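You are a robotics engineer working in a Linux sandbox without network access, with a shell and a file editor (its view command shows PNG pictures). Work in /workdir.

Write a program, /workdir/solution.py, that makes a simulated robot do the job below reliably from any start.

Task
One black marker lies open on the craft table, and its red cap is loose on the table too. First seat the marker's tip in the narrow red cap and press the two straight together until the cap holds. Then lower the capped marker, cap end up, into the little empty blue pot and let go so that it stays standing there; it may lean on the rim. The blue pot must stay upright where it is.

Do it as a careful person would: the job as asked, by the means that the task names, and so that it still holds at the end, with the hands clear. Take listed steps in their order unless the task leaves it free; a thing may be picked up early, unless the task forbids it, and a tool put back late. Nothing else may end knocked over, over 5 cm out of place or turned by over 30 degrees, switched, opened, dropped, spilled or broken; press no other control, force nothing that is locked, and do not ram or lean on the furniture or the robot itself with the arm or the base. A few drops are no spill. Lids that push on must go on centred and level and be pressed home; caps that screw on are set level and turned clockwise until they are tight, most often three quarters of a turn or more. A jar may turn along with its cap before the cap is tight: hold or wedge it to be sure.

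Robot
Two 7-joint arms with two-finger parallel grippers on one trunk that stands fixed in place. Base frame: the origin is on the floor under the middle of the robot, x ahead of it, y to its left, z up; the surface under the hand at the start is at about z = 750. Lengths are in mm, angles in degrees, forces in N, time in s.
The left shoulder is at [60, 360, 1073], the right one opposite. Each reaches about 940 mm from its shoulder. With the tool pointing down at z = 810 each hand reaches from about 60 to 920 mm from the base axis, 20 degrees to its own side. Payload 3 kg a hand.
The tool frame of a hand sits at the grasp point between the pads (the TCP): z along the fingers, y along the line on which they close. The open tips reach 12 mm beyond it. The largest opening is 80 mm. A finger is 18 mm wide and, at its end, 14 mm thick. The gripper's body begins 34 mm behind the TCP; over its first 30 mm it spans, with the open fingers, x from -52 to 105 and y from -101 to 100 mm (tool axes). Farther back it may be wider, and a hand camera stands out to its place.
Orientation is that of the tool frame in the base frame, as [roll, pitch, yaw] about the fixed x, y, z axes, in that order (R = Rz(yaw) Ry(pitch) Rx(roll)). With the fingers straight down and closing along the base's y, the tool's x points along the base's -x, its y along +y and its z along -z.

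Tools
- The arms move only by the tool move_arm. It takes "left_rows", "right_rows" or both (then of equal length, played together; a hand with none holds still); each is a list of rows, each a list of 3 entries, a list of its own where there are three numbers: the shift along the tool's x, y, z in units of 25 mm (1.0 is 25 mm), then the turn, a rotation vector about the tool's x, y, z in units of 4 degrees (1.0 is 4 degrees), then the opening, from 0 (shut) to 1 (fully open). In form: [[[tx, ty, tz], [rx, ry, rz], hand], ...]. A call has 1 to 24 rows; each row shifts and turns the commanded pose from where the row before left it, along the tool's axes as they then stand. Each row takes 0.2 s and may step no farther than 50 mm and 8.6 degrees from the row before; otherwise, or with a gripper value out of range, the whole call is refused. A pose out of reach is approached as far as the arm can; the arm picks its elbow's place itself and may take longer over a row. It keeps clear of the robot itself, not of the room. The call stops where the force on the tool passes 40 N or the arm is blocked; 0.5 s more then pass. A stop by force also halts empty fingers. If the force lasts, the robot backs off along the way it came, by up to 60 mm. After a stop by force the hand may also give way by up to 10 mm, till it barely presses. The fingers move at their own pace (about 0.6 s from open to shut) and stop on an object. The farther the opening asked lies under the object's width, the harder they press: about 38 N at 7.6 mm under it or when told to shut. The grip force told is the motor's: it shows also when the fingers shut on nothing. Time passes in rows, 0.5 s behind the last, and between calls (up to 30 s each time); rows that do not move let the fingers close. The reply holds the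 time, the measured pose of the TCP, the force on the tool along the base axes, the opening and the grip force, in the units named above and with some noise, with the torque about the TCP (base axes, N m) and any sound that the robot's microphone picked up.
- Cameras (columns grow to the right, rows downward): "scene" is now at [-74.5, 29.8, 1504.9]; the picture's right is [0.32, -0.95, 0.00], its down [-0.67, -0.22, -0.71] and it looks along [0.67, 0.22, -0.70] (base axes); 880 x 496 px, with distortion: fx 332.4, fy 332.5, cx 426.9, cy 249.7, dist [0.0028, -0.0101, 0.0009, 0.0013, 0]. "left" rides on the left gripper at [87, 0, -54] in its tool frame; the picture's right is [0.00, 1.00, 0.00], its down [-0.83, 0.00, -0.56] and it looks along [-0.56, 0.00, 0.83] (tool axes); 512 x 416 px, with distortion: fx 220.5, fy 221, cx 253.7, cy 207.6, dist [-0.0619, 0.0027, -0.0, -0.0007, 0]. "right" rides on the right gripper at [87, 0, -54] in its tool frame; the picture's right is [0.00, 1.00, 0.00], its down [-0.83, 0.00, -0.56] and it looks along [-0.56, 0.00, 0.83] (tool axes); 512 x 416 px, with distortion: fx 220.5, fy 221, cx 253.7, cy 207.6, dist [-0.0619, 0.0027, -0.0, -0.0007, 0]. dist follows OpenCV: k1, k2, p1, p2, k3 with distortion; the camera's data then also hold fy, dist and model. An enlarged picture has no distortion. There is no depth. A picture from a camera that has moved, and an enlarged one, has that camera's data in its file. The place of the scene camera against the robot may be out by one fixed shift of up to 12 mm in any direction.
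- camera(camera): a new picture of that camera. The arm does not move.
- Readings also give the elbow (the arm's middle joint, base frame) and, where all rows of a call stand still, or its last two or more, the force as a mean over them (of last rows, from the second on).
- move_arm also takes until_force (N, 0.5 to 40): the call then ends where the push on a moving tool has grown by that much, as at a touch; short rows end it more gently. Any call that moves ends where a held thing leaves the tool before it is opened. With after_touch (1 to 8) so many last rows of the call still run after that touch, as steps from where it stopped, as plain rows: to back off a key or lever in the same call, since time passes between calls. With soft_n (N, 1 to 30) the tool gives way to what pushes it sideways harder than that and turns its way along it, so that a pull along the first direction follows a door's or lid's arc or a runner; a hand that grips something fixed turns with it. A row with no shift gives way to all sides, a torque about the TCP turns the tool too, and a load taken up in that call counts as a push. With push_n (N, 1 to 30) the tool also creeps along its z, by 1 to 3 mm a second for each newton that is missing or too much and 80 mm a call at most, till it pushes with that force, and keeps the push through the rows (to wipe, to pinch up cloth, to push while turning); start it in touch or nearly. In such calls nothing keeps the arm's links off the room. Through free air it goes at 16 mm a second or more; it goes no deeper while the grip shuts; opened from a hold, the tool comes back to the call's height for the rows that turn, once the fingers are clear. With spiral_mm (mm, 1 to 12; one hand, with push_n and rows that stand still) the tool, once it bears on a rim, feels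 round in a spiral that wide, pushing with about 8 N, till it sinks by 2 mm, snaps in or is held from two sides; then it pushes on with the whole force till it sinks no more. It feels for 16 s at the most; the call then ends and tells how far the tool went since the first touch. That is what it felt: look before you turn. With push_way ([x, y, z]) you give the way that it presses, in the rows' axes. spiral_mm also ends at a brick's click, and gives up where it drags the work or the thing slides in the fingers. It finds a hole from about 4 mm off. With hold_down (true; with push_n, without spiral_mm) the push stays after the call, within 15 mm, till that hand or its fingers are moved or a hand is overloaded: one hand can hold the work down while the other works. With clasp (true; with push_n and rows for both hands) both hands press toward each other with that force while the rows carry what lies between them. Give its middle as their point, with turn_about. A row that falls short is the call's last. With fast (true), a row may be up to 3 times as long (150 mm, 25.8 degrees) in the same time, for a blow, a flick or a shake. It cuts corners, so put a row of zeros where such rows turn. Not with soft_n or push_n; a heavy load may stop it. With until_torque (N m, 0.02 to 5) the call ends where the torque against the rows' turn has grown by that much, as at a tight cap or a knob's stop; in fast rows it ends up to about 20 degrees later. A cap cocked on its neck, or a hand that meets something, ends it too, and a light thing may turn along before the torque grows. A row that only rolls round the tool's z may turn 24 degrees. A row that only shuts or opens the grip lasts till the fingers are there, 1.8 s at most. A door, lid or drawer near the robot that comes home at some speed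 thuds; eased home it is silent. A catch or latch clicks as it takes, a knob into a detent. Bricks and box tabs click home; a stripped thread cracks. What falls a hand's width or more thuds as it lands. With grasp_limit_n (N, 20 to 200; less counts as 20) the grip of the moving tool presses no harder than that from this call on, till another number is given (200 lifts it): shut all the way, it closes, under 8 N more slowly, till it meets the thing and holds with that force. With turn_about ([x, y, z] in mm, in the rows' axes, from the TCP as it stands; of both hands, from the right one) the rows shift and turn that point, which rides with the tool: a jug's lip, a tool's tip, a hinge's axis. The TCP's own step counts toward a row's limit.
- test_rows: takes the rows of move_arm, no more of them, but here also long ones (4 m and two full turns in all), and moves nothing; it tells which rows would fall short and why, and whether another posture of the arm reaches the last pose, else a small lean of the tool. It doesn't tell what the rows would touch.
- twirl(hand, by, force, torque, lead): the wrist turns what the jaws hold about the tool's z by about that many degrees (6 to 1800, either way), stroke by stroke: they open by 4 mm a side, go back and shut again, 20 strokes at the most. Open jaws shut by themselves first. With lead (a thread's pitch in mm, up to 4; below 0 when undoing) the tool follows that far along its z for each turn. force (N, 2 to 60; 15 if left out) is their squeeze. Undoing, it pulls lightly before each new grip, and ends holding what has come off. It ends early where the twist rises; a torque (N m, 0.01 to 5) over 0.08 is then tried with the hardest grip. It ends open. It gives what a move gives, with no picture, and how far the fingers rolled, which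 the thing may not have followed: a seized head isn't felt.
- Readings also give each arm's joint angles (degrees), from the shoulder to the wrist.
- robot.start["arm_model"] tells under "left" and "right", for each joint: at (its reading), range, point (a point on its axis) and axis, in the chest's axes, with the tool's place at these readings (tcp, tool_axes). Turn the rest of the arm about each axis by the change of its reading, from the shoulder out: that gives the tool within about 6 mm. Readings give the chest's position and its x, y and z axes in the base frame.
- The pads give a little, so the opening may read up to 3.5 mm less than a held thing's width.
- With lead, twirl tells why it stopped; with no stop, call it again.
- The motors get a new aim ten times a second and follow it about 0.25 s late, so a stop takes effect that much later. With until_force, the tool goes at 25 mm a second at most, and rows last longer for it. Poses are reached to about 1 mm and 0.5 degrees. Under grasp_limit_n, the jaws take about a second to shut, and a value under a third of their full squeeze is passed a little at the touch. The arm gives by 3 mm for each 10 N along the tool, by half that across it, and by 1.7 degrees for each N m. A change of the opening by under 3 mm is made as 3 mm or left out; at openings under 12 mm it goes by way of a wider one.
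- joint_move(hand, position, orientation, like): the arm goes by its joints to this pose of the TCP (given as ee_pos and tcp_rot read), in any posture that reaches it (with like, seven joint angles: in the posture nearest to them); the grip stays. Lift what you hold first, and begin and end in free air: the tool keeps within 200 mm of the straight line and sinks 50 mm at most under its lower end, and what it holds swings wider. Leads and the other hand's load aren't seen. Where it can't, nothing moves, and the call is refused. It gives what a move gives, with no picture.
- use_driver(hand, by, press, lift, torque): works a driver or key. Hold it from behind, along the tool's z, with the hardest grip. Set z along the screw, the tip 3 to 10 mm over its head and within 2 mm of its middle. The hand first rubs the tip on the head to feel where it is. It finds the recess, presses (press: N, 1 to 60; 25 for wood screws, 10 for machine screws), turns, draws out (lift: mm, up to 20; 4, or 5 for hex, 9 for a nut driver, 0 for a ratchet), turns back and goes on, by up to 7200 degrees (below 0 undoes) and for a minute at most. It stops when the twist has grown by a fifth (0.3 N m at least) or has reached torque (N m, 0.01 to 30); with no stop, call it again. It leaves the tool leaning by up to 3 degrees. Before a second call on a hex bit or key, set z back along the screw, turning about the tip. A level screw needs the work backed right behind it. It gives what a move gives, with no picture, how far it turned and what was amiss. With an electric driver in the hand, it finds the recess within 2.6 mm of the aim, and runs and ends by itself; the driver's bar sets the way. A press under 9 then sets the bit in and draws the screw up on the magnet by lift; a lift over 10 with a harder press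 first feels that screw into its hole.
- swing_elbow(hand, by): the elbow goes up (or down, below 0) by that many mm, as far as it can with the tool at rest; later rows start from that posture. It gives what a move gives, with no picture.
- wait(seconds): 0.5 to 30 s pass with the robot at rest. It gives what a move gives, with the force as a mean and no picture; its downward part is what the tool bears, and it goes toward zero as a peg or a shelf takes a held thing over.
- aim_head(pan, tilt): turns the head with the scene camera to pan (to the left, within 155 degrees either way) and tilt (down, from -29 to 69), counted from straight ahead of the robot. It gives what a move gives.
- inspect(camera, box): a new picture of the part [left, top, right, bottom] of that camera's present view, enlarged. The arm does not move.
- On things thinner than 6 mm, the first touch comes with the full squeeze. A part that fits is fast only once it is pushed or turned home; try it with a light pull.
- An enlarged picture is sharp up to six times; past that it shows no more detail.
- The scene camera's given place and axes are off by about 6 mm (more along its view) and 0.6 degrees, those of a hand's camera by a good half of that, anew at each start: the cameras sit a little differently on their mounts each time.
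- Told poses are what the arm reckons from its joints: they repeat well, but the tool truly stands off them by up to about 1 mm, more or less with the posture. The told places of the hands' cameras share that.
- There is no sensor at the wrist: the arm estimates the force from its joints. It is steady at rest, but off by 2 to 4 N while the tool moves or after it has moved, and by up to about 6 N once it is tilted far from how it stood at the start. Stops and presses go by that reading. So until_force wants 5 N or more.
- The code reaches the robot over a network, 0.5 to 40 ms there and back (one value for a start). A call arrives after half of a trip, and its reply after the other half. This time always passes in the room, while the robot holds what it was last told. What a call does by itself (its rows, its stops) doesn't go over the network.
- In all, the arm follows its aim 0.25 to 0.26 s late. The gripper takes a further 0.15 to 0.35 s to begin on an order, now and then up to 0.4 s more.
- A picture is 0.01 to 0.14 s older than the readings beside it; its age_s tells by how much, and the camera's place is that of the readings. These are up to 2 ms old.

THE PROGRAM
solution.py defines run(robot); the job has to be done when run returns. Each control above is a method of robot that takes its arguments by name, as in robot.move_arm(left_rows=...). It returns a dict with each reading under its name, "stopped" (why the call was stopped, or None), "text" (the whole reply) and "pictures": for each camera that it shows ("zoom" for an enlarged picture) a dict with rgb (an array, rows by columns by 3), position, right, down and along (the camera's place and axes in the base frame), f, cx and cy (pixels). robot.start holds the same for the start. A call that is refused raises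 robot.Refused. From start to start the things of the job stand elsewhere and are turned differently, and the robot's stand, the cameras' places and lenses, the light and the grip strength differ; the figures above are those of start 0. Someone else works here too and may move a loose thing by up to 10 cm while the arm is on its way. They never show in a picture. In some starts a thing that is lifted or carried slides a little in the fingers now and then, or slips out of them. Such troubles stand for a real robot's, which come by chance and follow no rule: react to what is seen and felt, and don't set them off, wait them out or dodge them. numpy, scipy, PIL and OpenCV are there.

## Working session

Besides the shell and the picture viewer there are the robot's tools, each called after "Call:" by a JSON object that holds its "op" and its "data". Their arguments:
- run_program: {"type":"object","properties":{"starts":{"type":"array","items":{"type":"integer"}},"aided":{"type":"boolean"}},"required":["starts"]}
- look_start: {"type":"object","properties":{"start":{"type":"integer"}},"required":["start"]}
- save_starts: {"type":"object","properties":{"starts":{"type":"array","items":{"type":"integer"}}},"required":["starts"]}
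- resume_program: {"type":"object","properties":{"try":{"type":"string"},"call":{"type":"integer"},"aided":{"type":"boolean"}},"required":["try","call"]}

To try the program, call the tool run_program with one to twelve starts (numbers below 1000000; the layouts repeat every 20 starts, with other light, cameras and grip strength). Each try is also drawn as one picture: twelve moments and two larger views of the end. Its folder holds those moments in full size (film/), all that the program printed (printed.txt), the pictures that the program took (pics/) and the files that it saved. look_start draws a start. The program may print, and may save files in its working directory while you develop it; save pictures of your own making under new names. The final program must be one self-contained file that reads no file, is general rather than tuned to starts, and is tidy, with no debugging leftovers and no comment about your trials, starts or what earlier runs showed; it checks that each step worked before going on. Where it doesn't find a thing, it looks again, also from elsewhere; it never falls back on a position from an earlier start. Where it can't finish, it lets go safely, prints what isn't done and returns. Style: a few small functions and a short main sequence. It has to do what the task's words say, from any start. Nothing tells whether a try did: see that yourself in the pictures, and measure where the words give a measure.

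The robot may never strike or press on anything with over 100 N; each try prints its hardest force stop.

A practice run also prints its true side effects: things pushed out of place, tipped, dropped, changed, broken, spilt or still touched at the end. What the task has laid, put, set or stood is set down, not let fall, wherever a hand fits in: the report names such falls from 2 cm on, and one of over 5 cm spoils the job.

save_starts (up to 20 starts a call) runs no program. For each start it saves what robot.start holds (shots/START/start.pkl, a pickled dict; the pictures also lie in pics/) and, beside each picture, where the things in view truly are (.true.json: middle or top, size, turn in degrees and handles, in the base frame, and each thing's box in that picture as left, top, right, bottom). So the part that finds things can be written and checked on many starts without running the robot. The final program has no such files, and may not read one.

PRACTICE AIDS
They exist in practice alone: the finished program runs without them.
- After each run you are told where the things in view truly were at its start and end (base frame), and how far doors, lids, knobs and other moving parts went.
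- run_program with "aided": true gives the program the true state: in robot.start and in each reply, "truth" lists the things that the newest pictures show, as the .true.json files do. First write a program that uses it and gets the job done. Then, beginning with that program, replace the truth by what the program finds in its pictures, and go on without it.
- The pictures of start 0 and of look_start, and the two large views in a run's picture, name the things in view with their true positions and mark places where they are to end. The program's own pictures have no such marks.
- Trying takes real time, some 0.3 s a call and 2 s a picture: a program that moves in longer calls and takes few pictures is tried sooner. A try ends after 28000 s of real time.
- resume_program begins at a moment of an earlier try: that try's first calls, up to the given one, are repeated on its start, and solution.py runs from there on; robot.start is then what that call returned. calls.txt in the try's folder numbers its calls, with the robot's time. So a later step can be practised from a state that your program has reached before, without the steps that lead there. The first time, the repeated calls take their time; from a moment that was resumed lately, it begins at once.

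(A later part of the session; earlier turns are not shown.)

```bash
cd /workdir/runs/002_start2; ls -R . ; cat calls.txt; grep -n -v "^{" printed.txt | sed -n 20,75p | cut -c1-300; grep "'position'" printed.txt | cut -c1-600
```

```text
.:
calls.txt
film
film.png
pics
printed.txt
solution.py

./film:
00_0s.png
01_0s.png
02_6s.png
03_6s.png
04_6s.png
05_6s.png
06_7s.png
07_7s.png
08_7s.png
09_7s.png
10_7s.png
11_7s.png

./pics:
000_left.json
000_left.png
000_right.json
000_right.png
000_scene.json
000_scene.png
002_left.json
002_left.png
003_zoom.json
003_zoom.png
005_zoom.json
005_zoom.png
007_zoom.json
007_zoom.png
008_zoom.json
008_zoom.png
012_zoom.json
012_zoom.png
013_scene.json
013_scene.png
1 1.5 s move_arm
2 1.6 s camera
3 1.6 s inspect
4 2.5 s move_arm
5 2.5 s inspect
6 3.6 s move_arm
7 3.6 s inspect
8 3.6 s inspect
9 5.5 s move_arm
10 7.4 s move_arm
11 7.4 s inspect
12 7.4 s camera
20:chest axes: [[1.0, 0.0, 0.0002], [0.0, 1.0, -0.0001], [-0.0002, 0.0001, 1.0]]
21:head pan, tilt: [-3.3, 48.4]
23:taken ['left'] ['stopped', 'text', 'taken', 'truth', 'pictures']
24:4.31 times; it has an f, cx and cy of its own
26:time: 2.5
27:left_ee_pos: [517.3, 199.6, 829.2]
28:left_tcp_rot: [-180.0, 0.1, -180.0]
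29:left_contact_force: [-0.2, -0.9, -1.5]
30:left_torque: [0.1, -0.37, 0.25]
31:left_width: 80.0
32:left_grip_force: 0.0
33:left_joint angles: [12.0, 16.0, 6.7, 140.3, -4.6, 23.7, 22.6]
34:left_elbow: [220.0, 316.0, 1354.2]
35:right_ee_pos: [609.7, -245.6, 1053.1]
36:right_tcp_rot: [-180.0, 0.0, 179.9]
37:right_contact_force: [-1.4, -0.1, -0.9]
38:right_torque: [0.1, -0.13, -0.04]
39:right_width: 80.0
40:right_grip_force: 0.1
41:right_joint angles: [7.2, 3.3, 4.7, 117.1, -0.3, 59.6, 12.1]
42:right_elbow: [159.0, -341.0, 1384.0]
43:left joints allow a turn about the tool's z of: [270.0, -140.0]
44:chest position: [0.2, 0.2, 1073.1]
45:chest axes: [[1.0, 0.0, 0.0], [0.0, 1.0, 0.0], [0.0, 0.0, 1.0]]
46:head pan, tilt: [-3.3, 48.4]
48:time: 3.6
49:left_ee_pos: [530.0, 106.8, 826.2]
50:left_tcp_rot: [179.8, -0.1, -180.0]
51:left_contact_force: [0.7, 1.3, -1.1]
52:left_torque: [-0.3, 0.01, 0.11]
53:left_width: 80.0
54:left_grip_force: 0.1
55:left_joint angles: [20.0, 22.2, 7.7, 130.2, -6.5, 28.0, 33.0]
56:left_elbow: [239.9, 283.0, 1335.1]
57:right_ee_pos: [609.5, -245.2, 1053.3]
58:right_tcp_rot: [-180.0, 0.0, 179.9]
59:right_contact_force: [-1.3, -0.3, -0.7]
60:right_torque: [0.02, -0.1, -0.02]
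61:right_width: 80.0
62:right_grip_force: 0.0
63:right_joint angles: [7.2, 3.3, 4.7, 117.1, -0.3, 59.6, 12.1]
64:right_elbow: [159.0, -341.0, 1384.0]
65:left joints allow a turn about the tool's z of: [280.0, -130.0]
66:chest position: [0.0, 0.3, 1073.1]
67:chest axes: [[1.0, 0.0, 0.0], [0.0, 1.0, 0.0], [0.0, 0.0, 1.0]]
68:head pan, tilt: [-3.3, 48.4]
70:time: 5.5
71:left_ee_pos: [529.9, 308.2, 955.7]
72:left_tcp_rot: [-179.7, 0.1, 179.9]
73:left_contact_force: [1.0, -1.0, 0.3]
74:left_torque: [0.15, 0.08, 0.11]
75:left_width: 80.0
76:left_grip_force: 0.1
77:left_joint angles: [4.4, -2.9, 1.8, 140.9, 0.5, 41.9, 5.7]
78:left_elbow: [125.8, 352.0, 1393.0]
79:right_ee_pos: [609.7, -245.2, 1053.3]
{'position': array([492. , 200.5, 913.3]), 'right': array([-5.0e-04,  1.0e+00,  2.1e-03]), 'down': array([ 8.268e-01, -7.000e-04,  5.625e-01]), 'along': array([ 0.5625,  0.0021, -0.8268]), 'f': 949.4, 'cx': 249.3, 'cy': 751.6, 'age_s': 0.077, 'rgb': (416, 512, 3)}
```

```bash
cd /workdir; cat > dev/mont.py <<'EOF'
import sys
from PIL import Image, ImageDraw
out=sys.argv[1]; cols=int(sys.argv[2]); fs=sys.argv[3:]
ims=[Image.open(f).convert('RGB') for f in fs]
w=max(i.width for i in ims); h=max(i.height for i in ims)
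rows=(len(ims)+cols-1)//cols
W=Image.new('RGB',(w*cols,h*rows))
for k,(i,f) in enumerate(zip(ims,fs)):
    W.paste(i,((k%cols)*w,(k//cols)*h)); ImageDraw.Draw(W).text(((k%cols)*w+3,(k//cols)*h+3),'/'.join(f.split('/')[-3:]),fill=(255,255,0))
W.save(out)
EOF
cd runs/002_start2/pics; python3 ../../../dev/mont.py /tmp/m.png 3 002_left.png 003_zoom.png 005_zoom.png 007_zoom.png 008_zoom.png 012_zoom.png; cat *zoom.json
```

```text
{"position": [492.0, 200.5, 913.3], "right": [-0.0005, 1.0, 0.0021], "down": [0.8268, -0.0007, 0.5625], "along": [0.5625, 0.0021, -0.8268], "f": 949.4, "cx": 249.3, "cy": 751.6, "age_s": 0.077}{"position": [431.8, 200.1, 881.9], "right": [-0.0007, 1.0, 0.0009], "down": [0.8259, 0.0001, 0.5639], "along": [0.5639, 0.0012, -0.8259], "f": 697.4, "cx": 251.3, "cy": 248.8, "age_s": 0.076}{"position": [444.3, 106.9, 879.0], "right": [-0.0009, 1.0, 0.0041], "down": [0.8276, -0.0016, 0.5612], "along": [0.5612, 0.0039, -0.8276], "f": 435.3, "cx": 252.6, "cy": 224.0, "age_s": 0.074}{"position": [444.3, 106.9, 879.0], "right": [-0.0007, 1.0, 0.0038], "down": [0.8276, -0.0016, 0.5612], "along": [0.5612, 0.0036, -0.8276], "f": 878.6, "cx": -184.5, "cy": 323.3, "age_s": 0.094}{"position": [568.4, -211.7, 893.6], "right": [0.0001, 1.0, 0.0002], "down": [0.8273, -0.0003, 0.5618], "along": [0.5618, 0.0001, -0.8273], "f": 563.7, "cx": 252.2, "cy": 280.8, "age_s": 0.097}
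```

View /tmp/m.png

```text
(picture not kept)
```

```bash
cd /workdir; python3 dev/mont.py /tmp/m.png 4 $(for s in 1 4 5 7 9 11; do echo shots/$s/pics/000_left.png shots/$s/pics/000_right.png; done)
```

```text
(no output)
```

View /tmp/m.png

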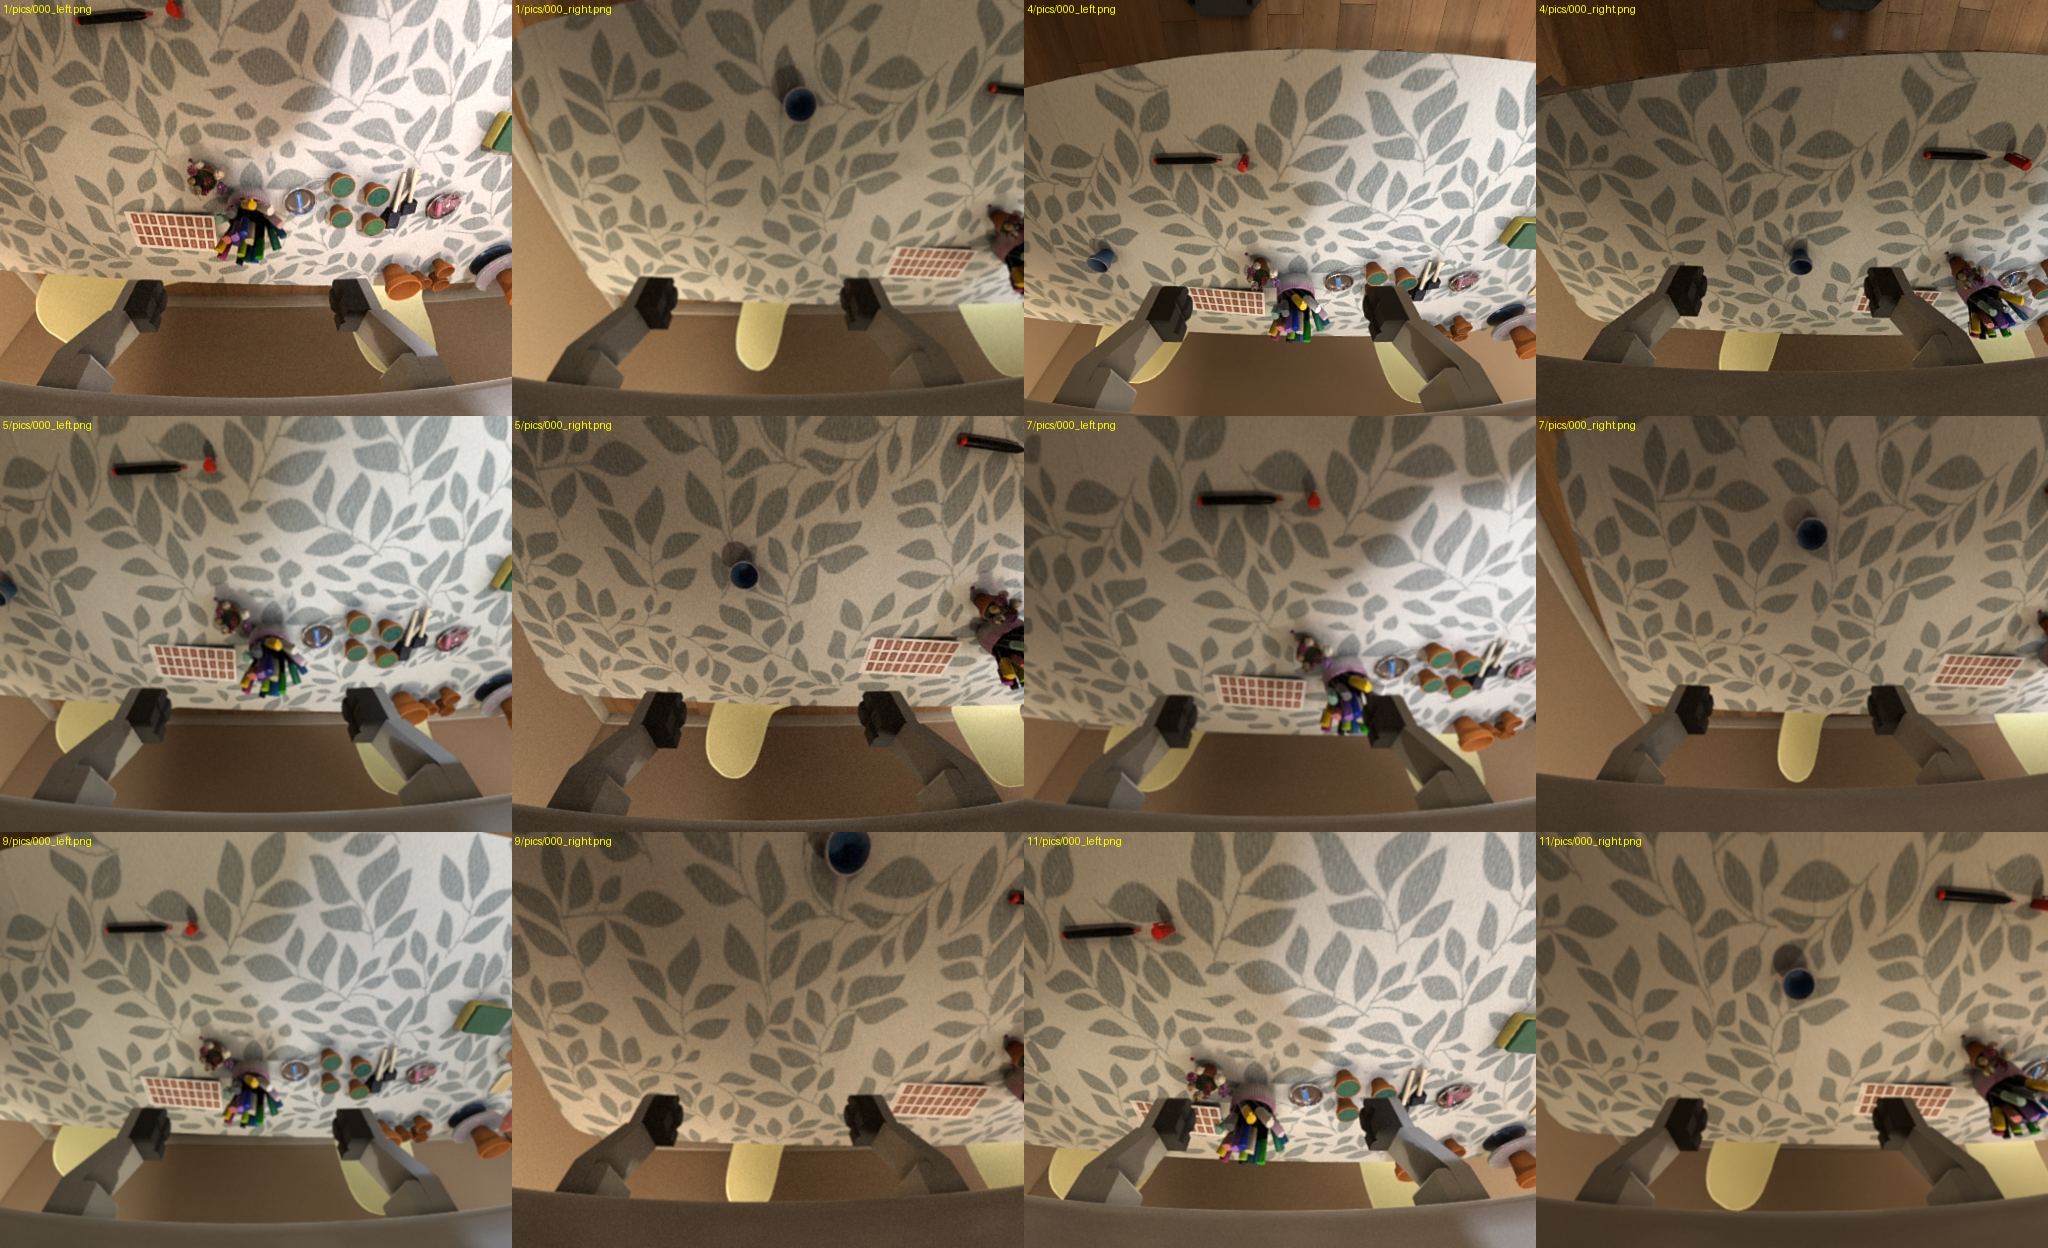

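```bash
cd /workdir; cat > dev/kin.py <<'EOF'
import pickle, numpy as np
from scipy.spatial.transform import Rotation as Rot
from scipy.optimize import least_squares
d=pickle.load(open('/workdir/shots/0/start.pkl','rb'))
M=d['arm_model']; CH=np.array([0,0,1073.])
def fk(h,q,pts=False):
    m=M[h]; R=np.eye(3); t=np.zeros(3); P=[]
    for i in range(7):
        a=np.array(m['axis'][i]);p=np.array(m['point'][i])
        P.append(R@p+t+CH)
        Ri=Rot.from_rotvec(a/np.linalg.norm(a)*np.radians(q[i]-m['at'][i])).as_matrix()
        t=t+R@(p-Ri@p); R=R@Ri
    out=(R@np.array(m['tcp'])+t+CH, R@np.array(m['tool_axes']).T)
    return out+(np.array(P),) if pts else out
def ik(h,p,R,q0):
    rg=np.array(M[h]['range']);q0=np.clip(q0,rg[:,0]+1,rg[:,1]-1)
    def f(q):
        a,B=fk(h,q)
        return np.r_[a-p,300*Rot.from_matrix(B.T@R).as_rotvec(),0.01*(q-q0)]
    s=least_squares(f,q0,bounds=(rg[:,0],rg[:,1]))
    return s.x,np.linalg.norm(s.fun[:6])
def track(h,poses,q=None,n=8):
    q=np.array(M[h]['at']) if q is None else q
    p,R=fk(h,q);worst=0
    for p1,R1 in poses:
        rv=Rot.from_matrix(R.T@R1).as_rotvec()
        for k in range(1,n+1):
            q,e=ik(h,p+(p1-p)*k/n,R@Rot.from_rotvec(rv*k/n).as_matrix(),q);worst=max(worst,e)
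        p,R=p1,R1
    rg=np.array(M[h]['range'])
    return q,worst,np.min(np.minimum(q-rg[:,0],rg[:,1]-q))
def frame(z,x):
    z=np.array(z,float);z/=np.linalg.norm(z);x=np.array(x,float);x-=z*(x@z);x/=np.linalg.norm(x)
    return np.c_[x,np.cross(z,x),z]
EOF
cat > dev/k1.py <<'EOF'
from kin import *
np.set_printoptions(precision=0,suppress=True,linewidth=200)
D=frame([0,0,-1],[-1,0,0])
for site in ([450,0,880],[500,0,880],[450,-60,880]):
  site=np.array(site,float)
  for el in (30,45,60,90):
    for az in (-90,-120,-60):
        u=np.array([np.cos(np.radians(el))*np.cos(np.radians(az)),np.cos(np.radians(el))*np.sin(np.radians(az)),np.sin(np.radians(el))]) # tip direction
        hz=np.array([np.cos(np.radians(az)),np.sin(np.radians(az)),0])
        zl=hz*np.sin(np.radians(el))-np.array([0,0,1])*np.cos(np.radians(el))
        s=''
        for sgn in (1,-1):
            G=frame([0,0,-1],[0,sgn,0]); Mid=frame([0,0,-1],[-1,0,0]); L=frame(zl,sgn*u)
            q,w,m=track('left',[(np.array([470,57,763.]),G),(np.array([470,100,850.]),Mid),(site-60*u,L)],n=5)
            s+=f' L{sgn:+d} {q} {w:.0f} {m:.0f} |'
        Rr=frame(-u,np.cross([0,0,1],hz)*-1)
        q,w,m=track('right',[(np.array([470,150,780.]),D),(site+20*u,Rr)],n=5)
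        print(site,el,az,s,'R',q,f'{w:.0f} {m:.0f}',Rr[:,0])
EOF
cd dev; time python3 k1.py
```

```text
[450.   0. 880.] 30 -90  L+1 [ 25.  14.  13. 140.  72.  22.  60.] 0 34 | L-1 [-35.  34.  61. 147. -16.   4. -56.] 0 27 | R [-50.  66.  68. 148. -24.  -4.  21.] 0 26 [-1. -0. -0.]
[450.   0. 880.] 30 -120  L+1 [ 23.  19.   8. 130.  46.  40.  53.] 0 44 | L-1 [-31.  37.  59. 133.  -3.  29. -94.] 0 41 | R [-39.  54.  69. 154.  -0. -33.  29.] 42 0 [-1.  0. -0.]
[450.   0. 880.] 30 -60  L+1 [ 37.  14.  11. 138. 116.   4.  52.] 0 36 | L-1 [  7.  19.  24. 154. -27. -19.  -5.] 0 14 | R [-47.  64.  72. 132.  -1.  36. -11.] 0 35 [-1. -1.  0.]
[450.   0. 880.] 45 -90  L+1 [ 17.  18.  16. 138.  94.  32.  35.] 0 36 | L-1 [-42.  54.  58. 145. -42.  -3. -47.] 0 29 | R [-43.  46.  71. 148. -10.  -0.  25.] 0 26 [-1. -0.  0.]
[450.   0. 880.] 45 -120  L+1 [ 16.  25.  12. 127.  58.  49.  40.] 0 47 | L-1 [-43.  60.  66. 131. -18.  32. -89.] 0 39 | R [ -7.  24.  40. 153. -17. -32.  73.] 0 1 [-1.  0. -0.]
[450.   0. 880.] 45 -60  L+1 [ 29.  16.  12. 140. 146.  21.  16.] 0 18 | L-1 [-20.  39.  52. 154.  -0. -33. -44.] 18 0 | R [-40.  46.  70. 133.   4.  33.  -9.] 0 41 [-1. -1. -0.]
[450.   0. 880.] 60 -90  L+1 [ 10.  23.  18. 137. 103.  46.  21.] 0 37 | L-1 [-49.  77.  56. 140. -61.  -2. -46.] 0 22 | R [-32.  26.  68. 144.  10.   9.  21.] 0 30 [-1. -0. -0.]
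[450.   0. 880.] 60 -120  L+1 [  9.  31.  15. 123.  64.  60.  31.] 0 51 | L-1 [-49.  81.  68. 128. -25.  38. -90.] 0 18 | R [-11.  16.  50. 150.   1.  -8.  65.] 0 24 [-1.  0.  0.]
[450.   0. 880.] 60 -60  L+1 [ 18.  19.  18. 144. 152.  41.   4.] 0 12 | L-1 [-42.  73.  64. 151.  -0. -33. -81.] 53 0 | R [-26.  26.  61. 134.  14.  32.  -9.] 0 40 [-1. -1. -0.]
[450.   0. 880.] 90 -90  L+1 [ -4.  42.  25. 131. 103.  72.   5.] 0 43 | L-1 [ -56.   99.   66.  137.   35.   11. -150.] 8 0 | R [ 27.  12.  16. 131.  -6.  37.  47.] 0 43 [-1. -0. -0.]
[450.   0. 880.] 90 -120  L+1 [  0.  48.  20. 114.  70.  82.  23.] 0 51 | L-1 [ -50.   99.   65.  120.   -5.   47. -112.] 0 0 | R [ 33.  12.  10. 131.  -3.  37.  75.] 0 43 [-1.  0. -0.]
[450.   0. 880.] 90 -60  L+1 [ -2.  40.  28. 143. 142.  78. -13.] 0 22 | L-1 [-48.  99.  51. 139. -56. -33. -64.] 79 0 | R [ 21.  13.  22. 131.  -8.  37.  18.] 0 43 [-1. -1.  0.]
[500.   0. 880.] 30 -90  L+1 [ 23.  19.  11. 133.  64.  24.  64.] 0 41 | L-1 [-32.  37.  58. 139. -13.  10. -61.] 0 35 | R [-49.  68.  70. 140. -18.   2.  16.] 0 31 [-1. -0. -0.]
[500.   0. 880.] 30 -120  L+1 [ 21.  25.   7. 121.  41.  44.  55.] 0 53 | L-1 [-27.  41.  55. 124.  -5.  35. -95.] 0 50 | R [-37.  58.  67. 147.  -0. -33.  26.] 23 0 [-1.  0. -0.]
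[500.   0. 880.] 30 -60  L+1 [ 29.  18.  15. 134.  99.   4.  64.] 0 37 | L-1 [ -3.  24.  31. 147. -27. -13. -10.] 0 20 | R [-42.  63.  69. 122.   3.  42. -14.] 0 36 [-1. -1.  0.]
[500.   0. 880.] 45 -90  L+1 [ 14.  22.  16. 131.  86.  33.  40.] 0 43 | L-1 [-43.  58.  60. 138. -36.   4. -54.] 0 36 | R [-41.  48.  69. 139.  -5.   5.  19.] 0 35 [-1. -0.  0.]
[500.   0. 880.] 45 -120  L+1 [ 14.  30.  11. 118.  53.  53.  43.] 0 56 | L-1 [-39.  61.  64. 121. -15.  38. -93.] 0 38 | R [-14.  29.  45. 146. -16. -25.  66.] 0 8 [-1.  0. -0.]
[500.   0. 880.] 45 -60  L+1 [ 25.  20.  13. 133. 137.  19.  22.] 0 27 | L-1 [-16.  40.  45. 148.  -7. -33. -40.] 0 0 | R [-34.  46.  65. 124.   7.  39. -12.] 0 50 [-1. -1. -0.]
[500.   0. 880.] 60 -90  L+1 [  7.  28.  19. 130.  96.  45.  26.] 0 44 | L-1 [-50.  82.  61. 134. -52.   6. -55.] 0 17 | R [-24.  27.  59. 136.  12.  14.  17.] 0 38 [-1. -0. -0.]
[500.   0. 880.] 60 -120  L+1 [  8.  36.  14. 114.  60.  63.  36.] 0 60 | L-1 [-45.  81.  68. 118. -22.  43. -93.] 0 18 | R [ -8.  20.  45. 142.   5.  -4.  57.] 0 29 [-1.  0.  0.]
[500.   0. 880.] 60 -60  L+1 [ 15.  23.  18. 136. 145.  38.   7.] 0 19 | L-1 [-39.  73.  63. 145.  -0. -33. -79.] 32 0 | R [-20.  30.  53. 125.  11.  37.  -9.] 0 49 [-1. -1. -0.]
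[500.   0. 880.] 90 -90  L+1 [ -5.  45.  25. 123.  99.  70.  10.] 0 51 | L-1 [ -53.   99.   67.  129.   27.   15. -140.] 0 0 | R [ 25.  18.  15. 123.  -7.  40.  44.] 0 51 [-1. -0. -0.]
[500.   0. 880.] 90 -120  L+1 [ -1.  53.  21. 105.  67.  83.  28.] 0 46 | L-1 [ -46.   99.   67.  110.   -3.   53. -112.] 0 0 | R [ 31.  17.   9. 123.  -4.  40.  72.] 0 47 [-1.  0. -0.]
[500.   0. 880.] 90 -60  L+1 [ -4.  42.  29. 135. 138.  73. -10.] 0 26 | L-1 [-44.  99.  53. 131. -58. -33. -58.] 68 0 | R [ 19.  18.  21. 123. -10.  40.  16.] 0 51 [-1. -1.  0.]
[450. -60. 880.] 30 -90  L+1 [ 28.  19.  16. 135.  69.  18.  67.] 0 39 | L-1 [-21.  35.  55. 141. -18.   4. -48.] 0 33 | R [-63.  67.  70. 152. -24.   3.  16.] 0 22 [-1. -0. -0.]
[450. -60. 880.] 30 -120  L+1 [ 26.  23.  11. 125.  45.  38.  59.] 0 49 | L-1 [-22.  42.  57. 127.  -8.  29. -85.] 0 47 | R [-53.  60.  71. 161.  -0. -33.  18.] 29 0 [-1.  0. -0.]
[450. -60. 880.] 30 -60  L+1 [ 43.  20.  10. 131. 112.   0.  60.] 0 33 | L-1 [ 24.  21.  14. 147. -25. -16.   1.] 0 17 | R [-56.  61.  73. 135.  -0.  41. -15.] 0 38 [-1. -1.  0.]
[450. -60. 880.] 45 -90  L+1 [ 20.  22.  21. 132.  96.  27.  38.] 0 42 | L-1 [-29.  53.  54. 139. -42.  -6. -40.] 0 27 | R [-57.  47.  75. 152. -11.   4.  19.] 0 22 [-1. -0.  0.]
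[450. -60. 880.] 45 -120  L+1 [ 18.  28.  15. 122.  58.  46.  45.] 0 52 | L-1 [-33.  63.  65. 126. -20.  30. -84.] 0 36 | R [-25.  23.  47. 159. -26. -32.  71.] 0 1 [-1.  0. -0.]
[450. -60. 880.] 45 -60  L+1 [ 38.  20.   9. 131. 153.  17.  14.] 0 11 | L-1 [  0.  35.  41. 148.  -0. -33. -33.] 17 0 | R [-51.  44.  73. 138.   4.  36. -14.] 0 36 [-1. -1. -0.]
[450. -60. 880.] 60 -90  L+1 [ 13.  28.  23. 131. 107.  41.  21.] 0 43 | L-1 [-12.  57.  33. 124. -85. -32.   2.] 0 1 | R [-49.  26.  78. 150.  10.  11.  15.] 0 24 [-1. -0. -0.]
[450. -60. 880.] 60 -120  L+1 [ 12.  35.  19. 118.  66.  56.  35.] 0 56 | L-1 [-40.  83.  68. 123. -27.  34. -86.] 0 16 | R [-37.  17.  69. 156.  -1.  -8.  59.] 0 18 [-1.  0.  0.]
[450. -60. 880.] 60 -60  L+1 [ 24.  23.  19. 136. 159.  37.   1.] 0 5 | L-1 [-27.  66.  61. 143.  -0. -33. -68.] 63 0 | R [-36.  20.  65. 139.  21.  35. -19.] 0 35 [-1. -1. -0.]
[450. -60. 880.] 90 -90  L+1 [ -0.  46.  29. 126. 108.  67.   5.] 0 48 | L-1 [ -28.   99.   52.  104. -119.  -33.    6.] 15 0 | R [ 23.   7.  14. 139.  -3.  34.  40.] 0 35 [-1. -0. -0.]
[450. -60. 880.] 90 -120  L+1 [  3.  52.  25. 110.  72.  77.  25.] 0 47 | L-1 [ -40.   99.   67.  115.   -0.   43. -115.] 0 0 | R [ 29.   7.   9. 139.  -2.  34.  69.] 0 35 [-1.  0. -0.]
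[450. -60. 880.] 90 -60  L+1 [  3.  43.  32. 136. 148.  74. -15.] 0 16 | L-1 [-37.  99.  55. 132. -50. -33. -64.] 89 0 | R [ 17.   7.  20. 139.  -4.  35.  11.] 0 35 [-1. -1.  0.]
real	0m27.708s
user	0m27.772s
sys	0m0.048s
```

```bash
cd /workdir
cat > dev/lib0.py <<'EOF'
import numpy as np, pickle
from scipy.spatial.transform import Rotation as Rot
np.set_printoptions(precision=1,suppress=True,linewidth=200)
def frame(z,x):
    z=np.array(z,float);z/=np.linalg.norm(z);x=np.array(x,float);x-=z*(x@z);x/=np.linalg.norm(x)
    return np.c_[x,np.cross(z,x),z]
D=frame([0,0,-1],[-1,0,0])
class B:
    def __init__(s,robot):
        s.robot=robot;s.r=robot.start;s.g={h:(1. if s.r[h+'_width']>30 else 0.) for h in('left','right')};s.T={}
        s.tr(s.r)
    def tr(s,r):
        for t in r.get('truth',[]): s.T[t['name']]=t
    def pose(s,h):
        return np.array(s.r[h+'_ee_pos'],float), Rot.from_euler('xyz', s.r[h+'_tcp_rot'], degrees=True).as_matrix()
    def rows(s,h,way,step=35,ang=7):
        p,R=s.pose(h);rows=[]
        for p1,R1 in way:
            p1=np.array(p1,float)
            rv=Rot.from_matrix(R.T@R1).as_rotvec()
            n=max(1,int(np.ceil(max(np.linalg.norm(p1-p)/step,np.degrees(np.linalg.norm(rv))/ang))))
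            for i in range(n):
                rows.append([list(R.T@(p1-p)/n/25),list(np.degrees(rv)/n/4),s.g[h]])
                R=R@Rot.from_rotvec(rv/n).as_matrix()
            p=p1
        return rows
    def log(s,h,tag=''):
        r=s.r;std={'stopped','text','truth','pictures','time','chest position','chest axes','head pan, tilt'}
        ex={k:v for k,v in r.items() if k not in std and not k.startswith(('left','right'))}
        print(tag,h,r['time'],r[h+'_ee_pos'],r[h+'_tcp_rot'],'F',r[h+'_contact_force'],'w',r[h+'_width'],r[h+'_grip_force'],'q',np.round(r[h+'_joint angles']).astype(int),r['stopped'] or '',ex or '')
    def go(s,h,*way,g=None,step=35,still=0,**kw):
        if g is not None:s.g[h]=g
        rows=s.rows(h,way,step)+[[[0,0,0],[0,0,0],s.g[h]]]*still
        for i in range(0,len(rows),24):
            s.r=s.robot.move_arm(**{h+'_rows':rows[i:i+24]},**kw);s.log(h)
            if s.r['stopped']:break
    def grip(s,h,g,**kw):
        s.g[h]=g;s.r=s.robot.move_arm(**{h+'_rows':[[[0,0,0],[0,0,0],g]]},**kw);s.log(h,'grip')
    def cam(s,c,box=None):
        r=s.robot.camera(camera=c) if box is None else s.robot.inspect(camera=c,box=box)
        s.tr(r)
        print('  pic',c,[(t['name'],t['centre'],t['yaw'],t['tilt']) for t in r.get('truth',[]) if t['name'] in('red marker','red marker cap','painted mini pot')])
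        return list(r['pictures'].values())[0]
EOF
cat > dev/e1.py <<'EOF'
def run(robot):
    b=B(robot)
    m=np.array(b.T['red marker']['centre']);c=m+[-2,93,14];pot=np.array(b.T['painted mini pot']['centre'])
    b.go('left',([430,430,1000],D))
    b.go('right',(c+[0,0,120],D),(c+[0,0,50],D),g=.5)
    b.cam('right'); c=np.array(b.T['red marker cap']['centre'])
    b.go('right',(c+[0,0,12],D),step=15)
    b.grip('right',0)
    b.go('right',(c+[0,0,60],D),([450,-220,850],D))
    b.cam('right')
    G=frame([0,0,-1],[0,1,0])
    b.go('left',(m+[0,-31,100],G),g=.45)
    b.cam('left'); m=np.array(b.T['red marker']['centre'])
    b.go('left',([m[0],m[1]-31,763.5],G),step=15)
    b.grip('left',0)
    b.cam('left')
    L=frame([0,-1,0],[0,0,1])
    b.go('left',(m+[0,-31,60],G),([480,60,850],D),([480,7,850],L))
    b.cam('left')
    b.go('right',([480,-100,990],D),([480,0,990],D))
    b.cam('left');b.cam('right');b.cam('scene')
    print(robot.test_rows(right_rows=b.rows('right',[([480,0,930],D)],step=5))['text'])
EOF
cat dev/lib0.py dev/e1.py > solution.py
```

```text
(no output)
```

Call:
{"op": "run_program", "data": {"starts": [2], "aided": true}}

```text
start 2: the program ran to its end; ended at 28 s after 20 calls; force stops 0; side effects: marker red is still touched; picture: runs/003_start2/film.png
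truly, at the start (base frame, mm): red marker middle [520.0, 107.0, 756.0], turned 180.0 degrees; painted mini pot middle [634.0, -211.0, 770.0], turned 152.0 degrees; lemon yellow marker cap middle [780.0, 293.0, 838.0], turned -175.0 degrees; grey marker cap middle [793.0, 264.0, 845.0], turned -116.0 degrees; white marker cap middle [788.0, 319.0, 839.0], turned 165.0 degrees; royal blue marker cap middle [816.0, 286.0, 858.0], turned 3.0 degrees; bunny tail middle [754.0, 223.0, 799.0], turned 180.0 degrees; mint marker cap middle [806.0, 248.0, 842.0], turned -126.0 degrees; statice sprig middle [741.0, 199.0, 793.0], turned 180.0 degrees; lilac marker cap middle [820.0, 273.0, 858.0], turned 160.0 degrees; cotton boll middle [748.0, 237.0, 791.0], turned 180.0 degrees; small cotton boll middle [737.0, 209.0, 788.0], turned 180.0 degrees; straw flower middle [770.0, 204.0, 799.0], turned 180.0 degrees; ivory marker cap middle [828.0, 296.0, 857.0], turned 30.0 degrees; red marker cap middle [518.0, 200.0, 770.0], turned 180.0 degrees; seed head middle [756.0, 196.0, 794.0], turned 180.0 degrees
truly, at the end (base frame, mm): red marker middle [481.0, -2.0, 880.0], turned -2.0 degrees; painted mini pot middle [634.0, -211.0, 770.0], turned 152.0 degrees; red marker cap middle [501.0, -45.0, 756.0], turned 135.0 degrees; statice sprig middle [741.0, 199.0, 793.0], turned 180.0 degrees; small cotton boll middle [737.0, 209.0, 788.0], turned 180.0 degrees; seed head middle [756.0, 196.0, 794.0], turned 180.0 degrees; bunny tail middle [754.0, 223.0, 799.0], turned 180.0 degrees; straw flower middle [770.0, 204.0, 799.0], turned 180.0 degrees; dried flower pot middle [762.0, 212.0, 770.0], turned 180.0 degrees; cotton boll middle [748.0, 237.0, 791.0], turned 180.0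 degrees; paper blossom middle [775.0, 241.0, 793.0], turned 180.0 degrees; grey marker cap middle [793.0, 264.0, 845.0], turned -116.0 degrees; mint marker cap middle [806.0, 248.0, 842.0], turned -126.0 degrees; lemon yellow marker cap middle [780.0, 293.0, 838.0], turned -175.0 degrees; lemon yellow marker middle [804.0, 276.0, 801.0], turned -175.0 degrees; grey marker middle [817.0, 264.0, 804.0], turned -116.0 degrees
1.2] [-180.0, 0.0, 179.9] F [-0.8, 0.5, 0.0] w 40.0 0.1 q [ 41  54  12  81 -14  47  58]  
grip right 8.1 [517.8, 199.1, 781.0] [-180.0, 0.0, -180.0] F [-0.3, 0.4, 0.0] w 13.9 24.3 q [ 41  54  12  81 -14  47  58]  
 right 11.6 [450.6, -219.8, 849.9] [-180.0, 0.0, -180.0] F [-0.5, 0.7, -1.1] w 13.9 24.0 q [ 10   4  10 154  -2  22  21]  
  pic right [('red marker', [520.0, 107.0, 756.0], 180.0, 90), ('painted mini pot', [634.0, -211.0, 770.0], 152.0, 0), ('red marker cap', [451.0, -219.0, 839.0], -180.0, 0)]
 left 14.7 [519.9, 75.5, 855.5] [179.9, -0.2, 89.7] F [1.4, 0.5, 0.2] w 35.6 0.1 q [ 21  19  10 129  -7  32 -54]  
  pic left [('red marker', [520.0, 107.0, 756.0], 180.0, 90), ('painted mini pot', [634.0, -211.0, 770.0], 152.0, 0), ('red marker cap', [452.0, -219.0, 839.0], -180.0, 0)]
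 left 16.6 [520.5, 76.3, 763.5] [-179.9, 0.2, 90.3] F [-0.4, -1.1, 0.7] w 35.6 0.0 q [ 23  32   8 127 -11  22 -51]  
grip left 17.8 [520.3, 76.4, 763.5] [-179.9, 0.2, 90.2] F [-0.6, -1.3, 0.6] w 11.5 24.0 q [ 23  32   8 127 -11  22 -51]  
  pic left [('red marker', [520.0, 107.0, 756.0], -179.0, 90), ('painted mini pot', [634.0, -211.0, 770.0], 152.0, 0), ('red marker cap', [452.0, -219.0, 839.0], -180.0, 0)]
 left 23.1 [480.6, 32.8, 850.7] [-153.3, -41.6, -153.5] F [1.5, 1.6, -1.3] w 11.2 24.1 q [ 18  24   9 126  62  52  13]  
 left 25.4 [480.4, 6.9, 850.3] [33.4, -89.7, 56.5] F [1.0, 0.2, -1.4] w 11.2 23.6 q [  3  36  17 130 104  77  12]  
  pic left [('red marker', [481.0, -2.0, 881.0], -2.0, 2), ('painted mini pot', [634.0, -211.0, 770.0], 152.0, 0), ('red marker cap', [452.0, -220.0, 839.0], -180.0, 0)]
 right 27.5 [479.6, -38.6, 989.6] [-179.8, -0.1, 179.9] F [-0.8, -0.8, 0.9] w 0.0 18.3 q [ 18   3  19 128  -1  49  38] stopped in row 8 (right hand): the held thing left the tool; the commanded pose is now the measured one {'heard': 'thud', 'stopped in row 8 (right hand)': 'the held thing left the tool; the commanded pose is now the measured one'}
  pic left [('red marker', [481.0, -2.0, 880.0], -2.0, 2), ('painted mini pot', [634.0, -211.0, 770.0], 152.0, 0), ('red marker cap', [501.0, -45.0, 756.0], 135.0, 90)]
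  pic right [('red marker', [481.0, -2.0, 880.0], -2.0, 2), ('painted mini pot', [634.0, -211.0, 770.0], 152.0, 0), ('red marker cap', [501.0, -45.0, 756.0], 135.0, 90)]
  pic scene [('red marker', [481.0, -2.0, 880.0], -2.0, 2), ('painted mini pot', [634.0, -211.0, 770.0], 152.0, 0), ('red marker cap', [501.0, -45.0, 756.0], 135.0, 90)]
every row is in reach
```

```bash
cd /workdir/runs/003_start2; head -8 printed.txt | cut -c1-200; ls pics | grep png | tr '\n' ' '; cd pics; python3 ../../../dev/mont.py /tmp/m.png 3 $(ls *_right.png | tail -3) $(ls *_left.png | tail -3)
```

```text
 left 1.9 [428.9, 430.5, 999.6] [-179.9, 0.1, 179.9] F [0.9, -0.9, 0.4] w 80.0 0.1 q [ -5 -25  -6 156  -3  49  -8]  
 right 5.6 [517.6, 200.3, 821.4] [-180.0, 0.0, 179.9] F [-0.8, 0.4, -0.5] w 40.0 0.1 q [ 41  50  13  82 -13  50  58]  
  pic right [('red marker', [520.0, 107.0, 756.0], 180.0, 90), ('painted mini pot', [634.0, -211.0, 770.0], 152.0, 0), ('red marker cap', [518.0, 200.0, 770.0], 180.0, 0)]
 right 6.8 [517.2, 200.1, 781.2] [-180.0, 0.0, 179.9] F [-0.8, 0.5, 0.0] w 40.0 0.1 q [ 41  54  12  81 -14  47  58]  
grip right 8.1 [517.8, 199.1, 781.0] [-180.0, 0.0, -180.0] F [-0.3, 0.4, 0.0] w 13.9 24.3 q [ 41  54  12  81 -14  47  58]  
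 right 11.6 [450.6, -219.8, 849.9] [-180.0, 0.0, -180.0] F [-0.5, 0.7, -1.1] w 13.9 24.0 q [ 10   4  10 154  -2  22  21]  
  pic right [('red marker', [520.0, 107.0, 756.0], 180.0, 90), ('painted mini pot', [634.0, -211.0, 770.0], 152.0, 0), ('red marker cap', [451.0, -219.0, 839.0], -180.0, 0)]
 left 14.7 [519.9, 75.5, 855.5] [179.9, -0.2, 89.7] F [1.4, 0.5, 0.2] w 35.6 0.1 q [ 21  19  10 129  -7  32 -54]  
000_left.png 000_right.png 000_scene.png 004_right.png 009_right.png 011_left.png 015_left.png 019_left.png 021_left.png 022_right.png 023_scene.png 
```

View /tmp/m.png

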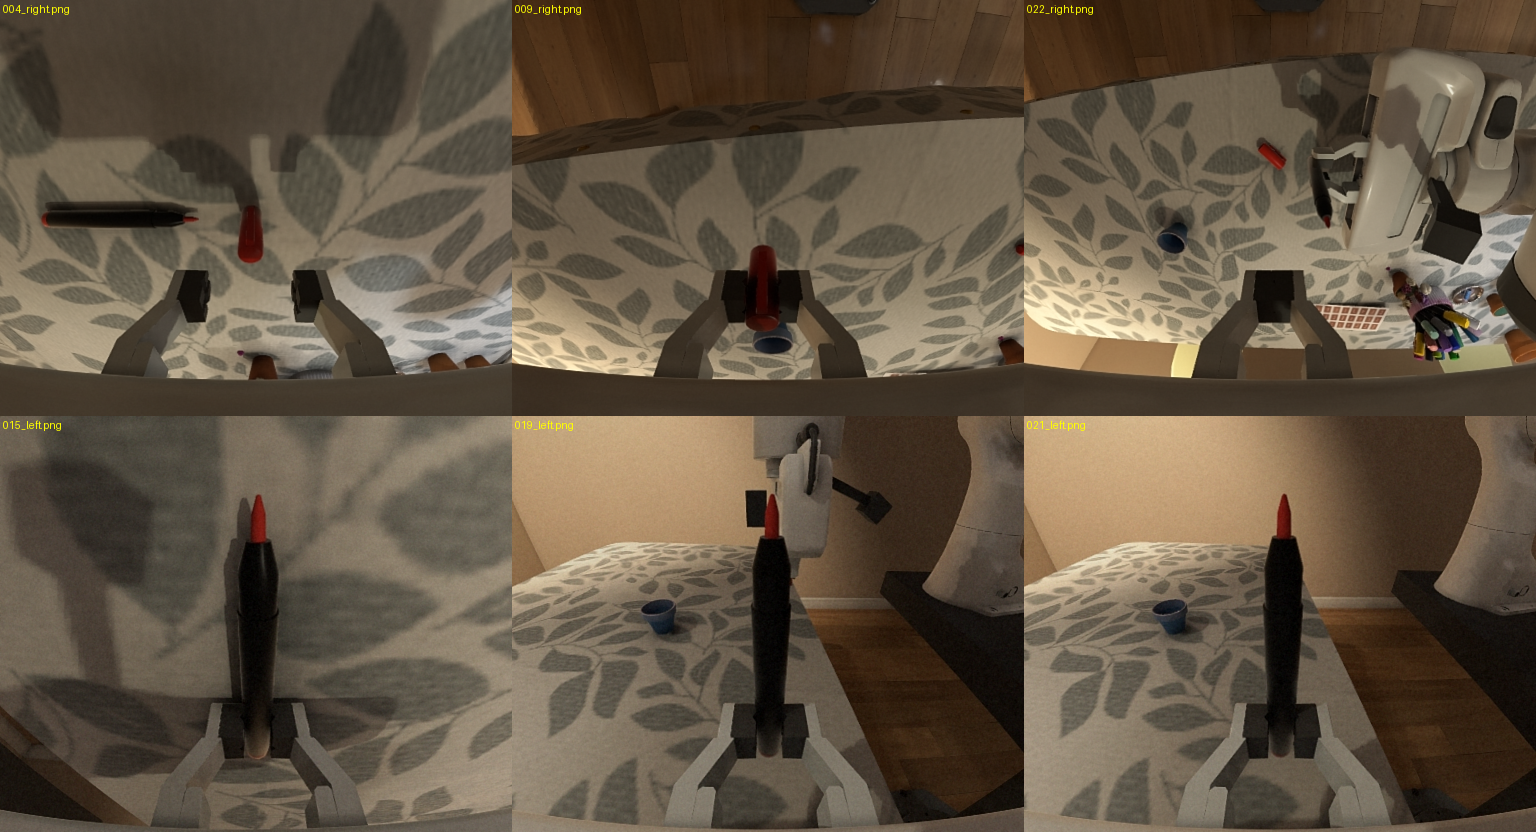

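View /workdir/runs/003_start2/film.png

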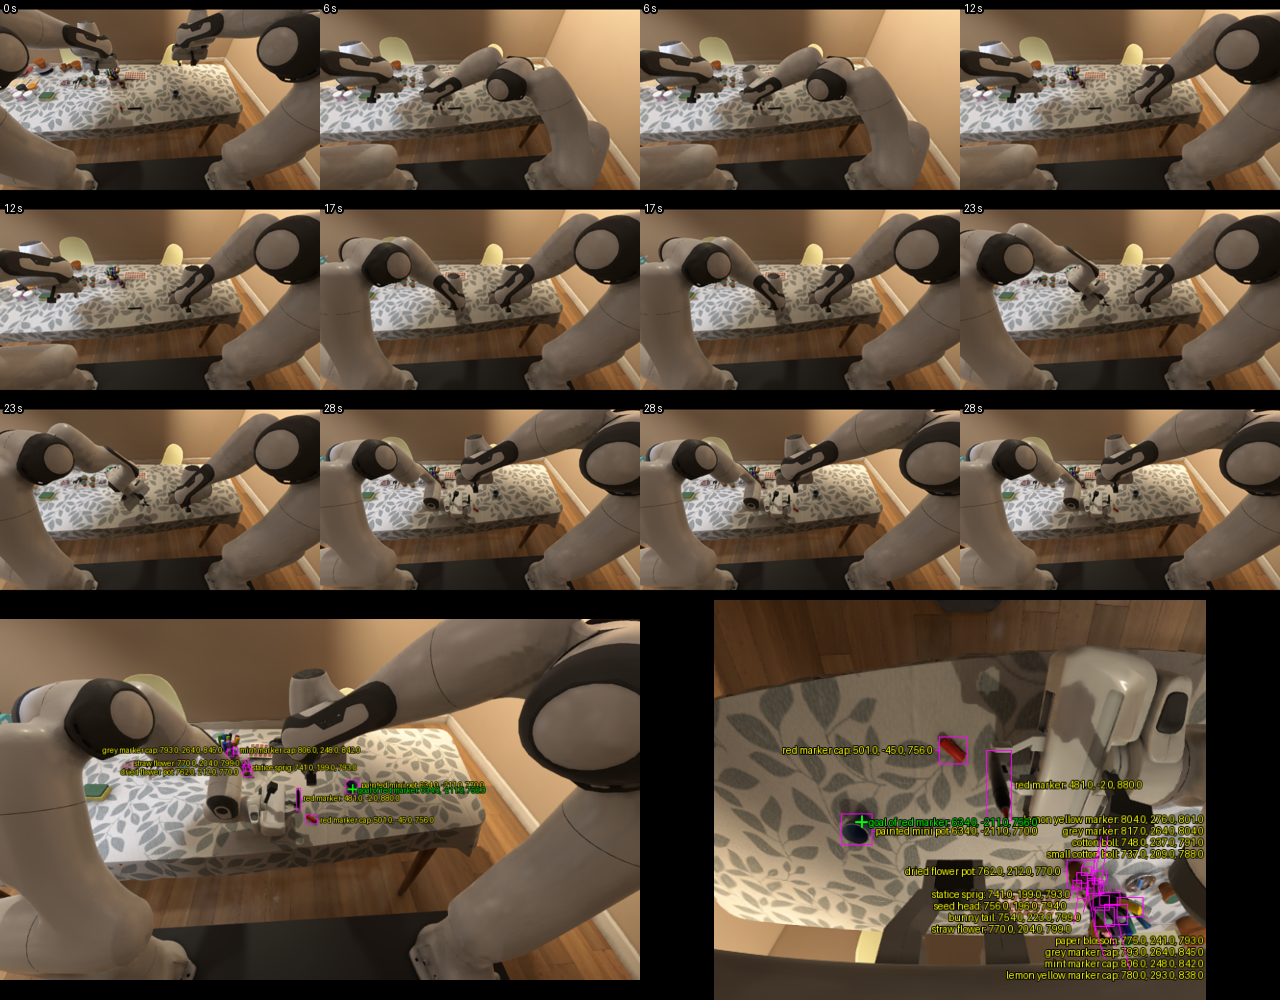

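```bash
cd /workdir; cat > dev/e1.py <<'EOF'
def run(robot):
    b=B(robot)
    m=np.array(b.T['red marker']['centre']);c=m+[-2,93,14];pot=np.array(b.T['painted mini pot']['centre'])
    b.go('left',([430,430,1000],D))
    b.go('right',(c+[0,0,120],D),(c+[0,0,50],D),g=.5)
    b.cam('right'); c=np.array(b.T['red marker cap']['centre'])
    b.cam('right',[150,250,250,340])
    b.go('right',(c+[0,0,12],D),step=15)
    b.grip('right',0)
    b.go('right',(c+[0,0,60],D),([500,-220,850],D))
    b.cam('right',[190,220,320,340])
    G=frame([0,0,-1],[0,1,0])
    b.go('left',(m+[0,-31,100],G),g=.45)
    b.cam('left'); m=np.array(b.T['red marker']['centre'])
    b.go('left',([m[0],m[1]-31,770],G),step=15)
    b.go('left',([m[0],m[1]-31,755],G),step=2,until_force=5)
    p,_=b.pose('left')
    b.go('left',(p+[0,0,1],G))
    b.grip('left',0)
    b.cam('left',[190,250,320,360])
    L=frame([0,-1,0],[0,0,1])
    b.go('left',(m+[0,-31,60],G),([500,60,850],D),([500,7,850],L))
    b.cam('left')
    b.go('right',([500,-100,985],D),([500,0,985],D))
    b.cam('left');b.cam('right')
    m=np.array(b.T['red marker']['centre']);c=np.array(b.T['red marker cap']['centre'])
    p,_=b.pose('right')
    b.go('right',(p+[m[0]-c[0],m[1]-c[1],m[2]+57+22-c[2]],D),still=2)
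    b.cam('left');b.cam('right');b.cam('left',[170,0,340,140]);b.cam('right',[190,170,320,300])
EOF
cat dev/lib0.py dev/e1.py > solution.py
```

```text
(no output)
```

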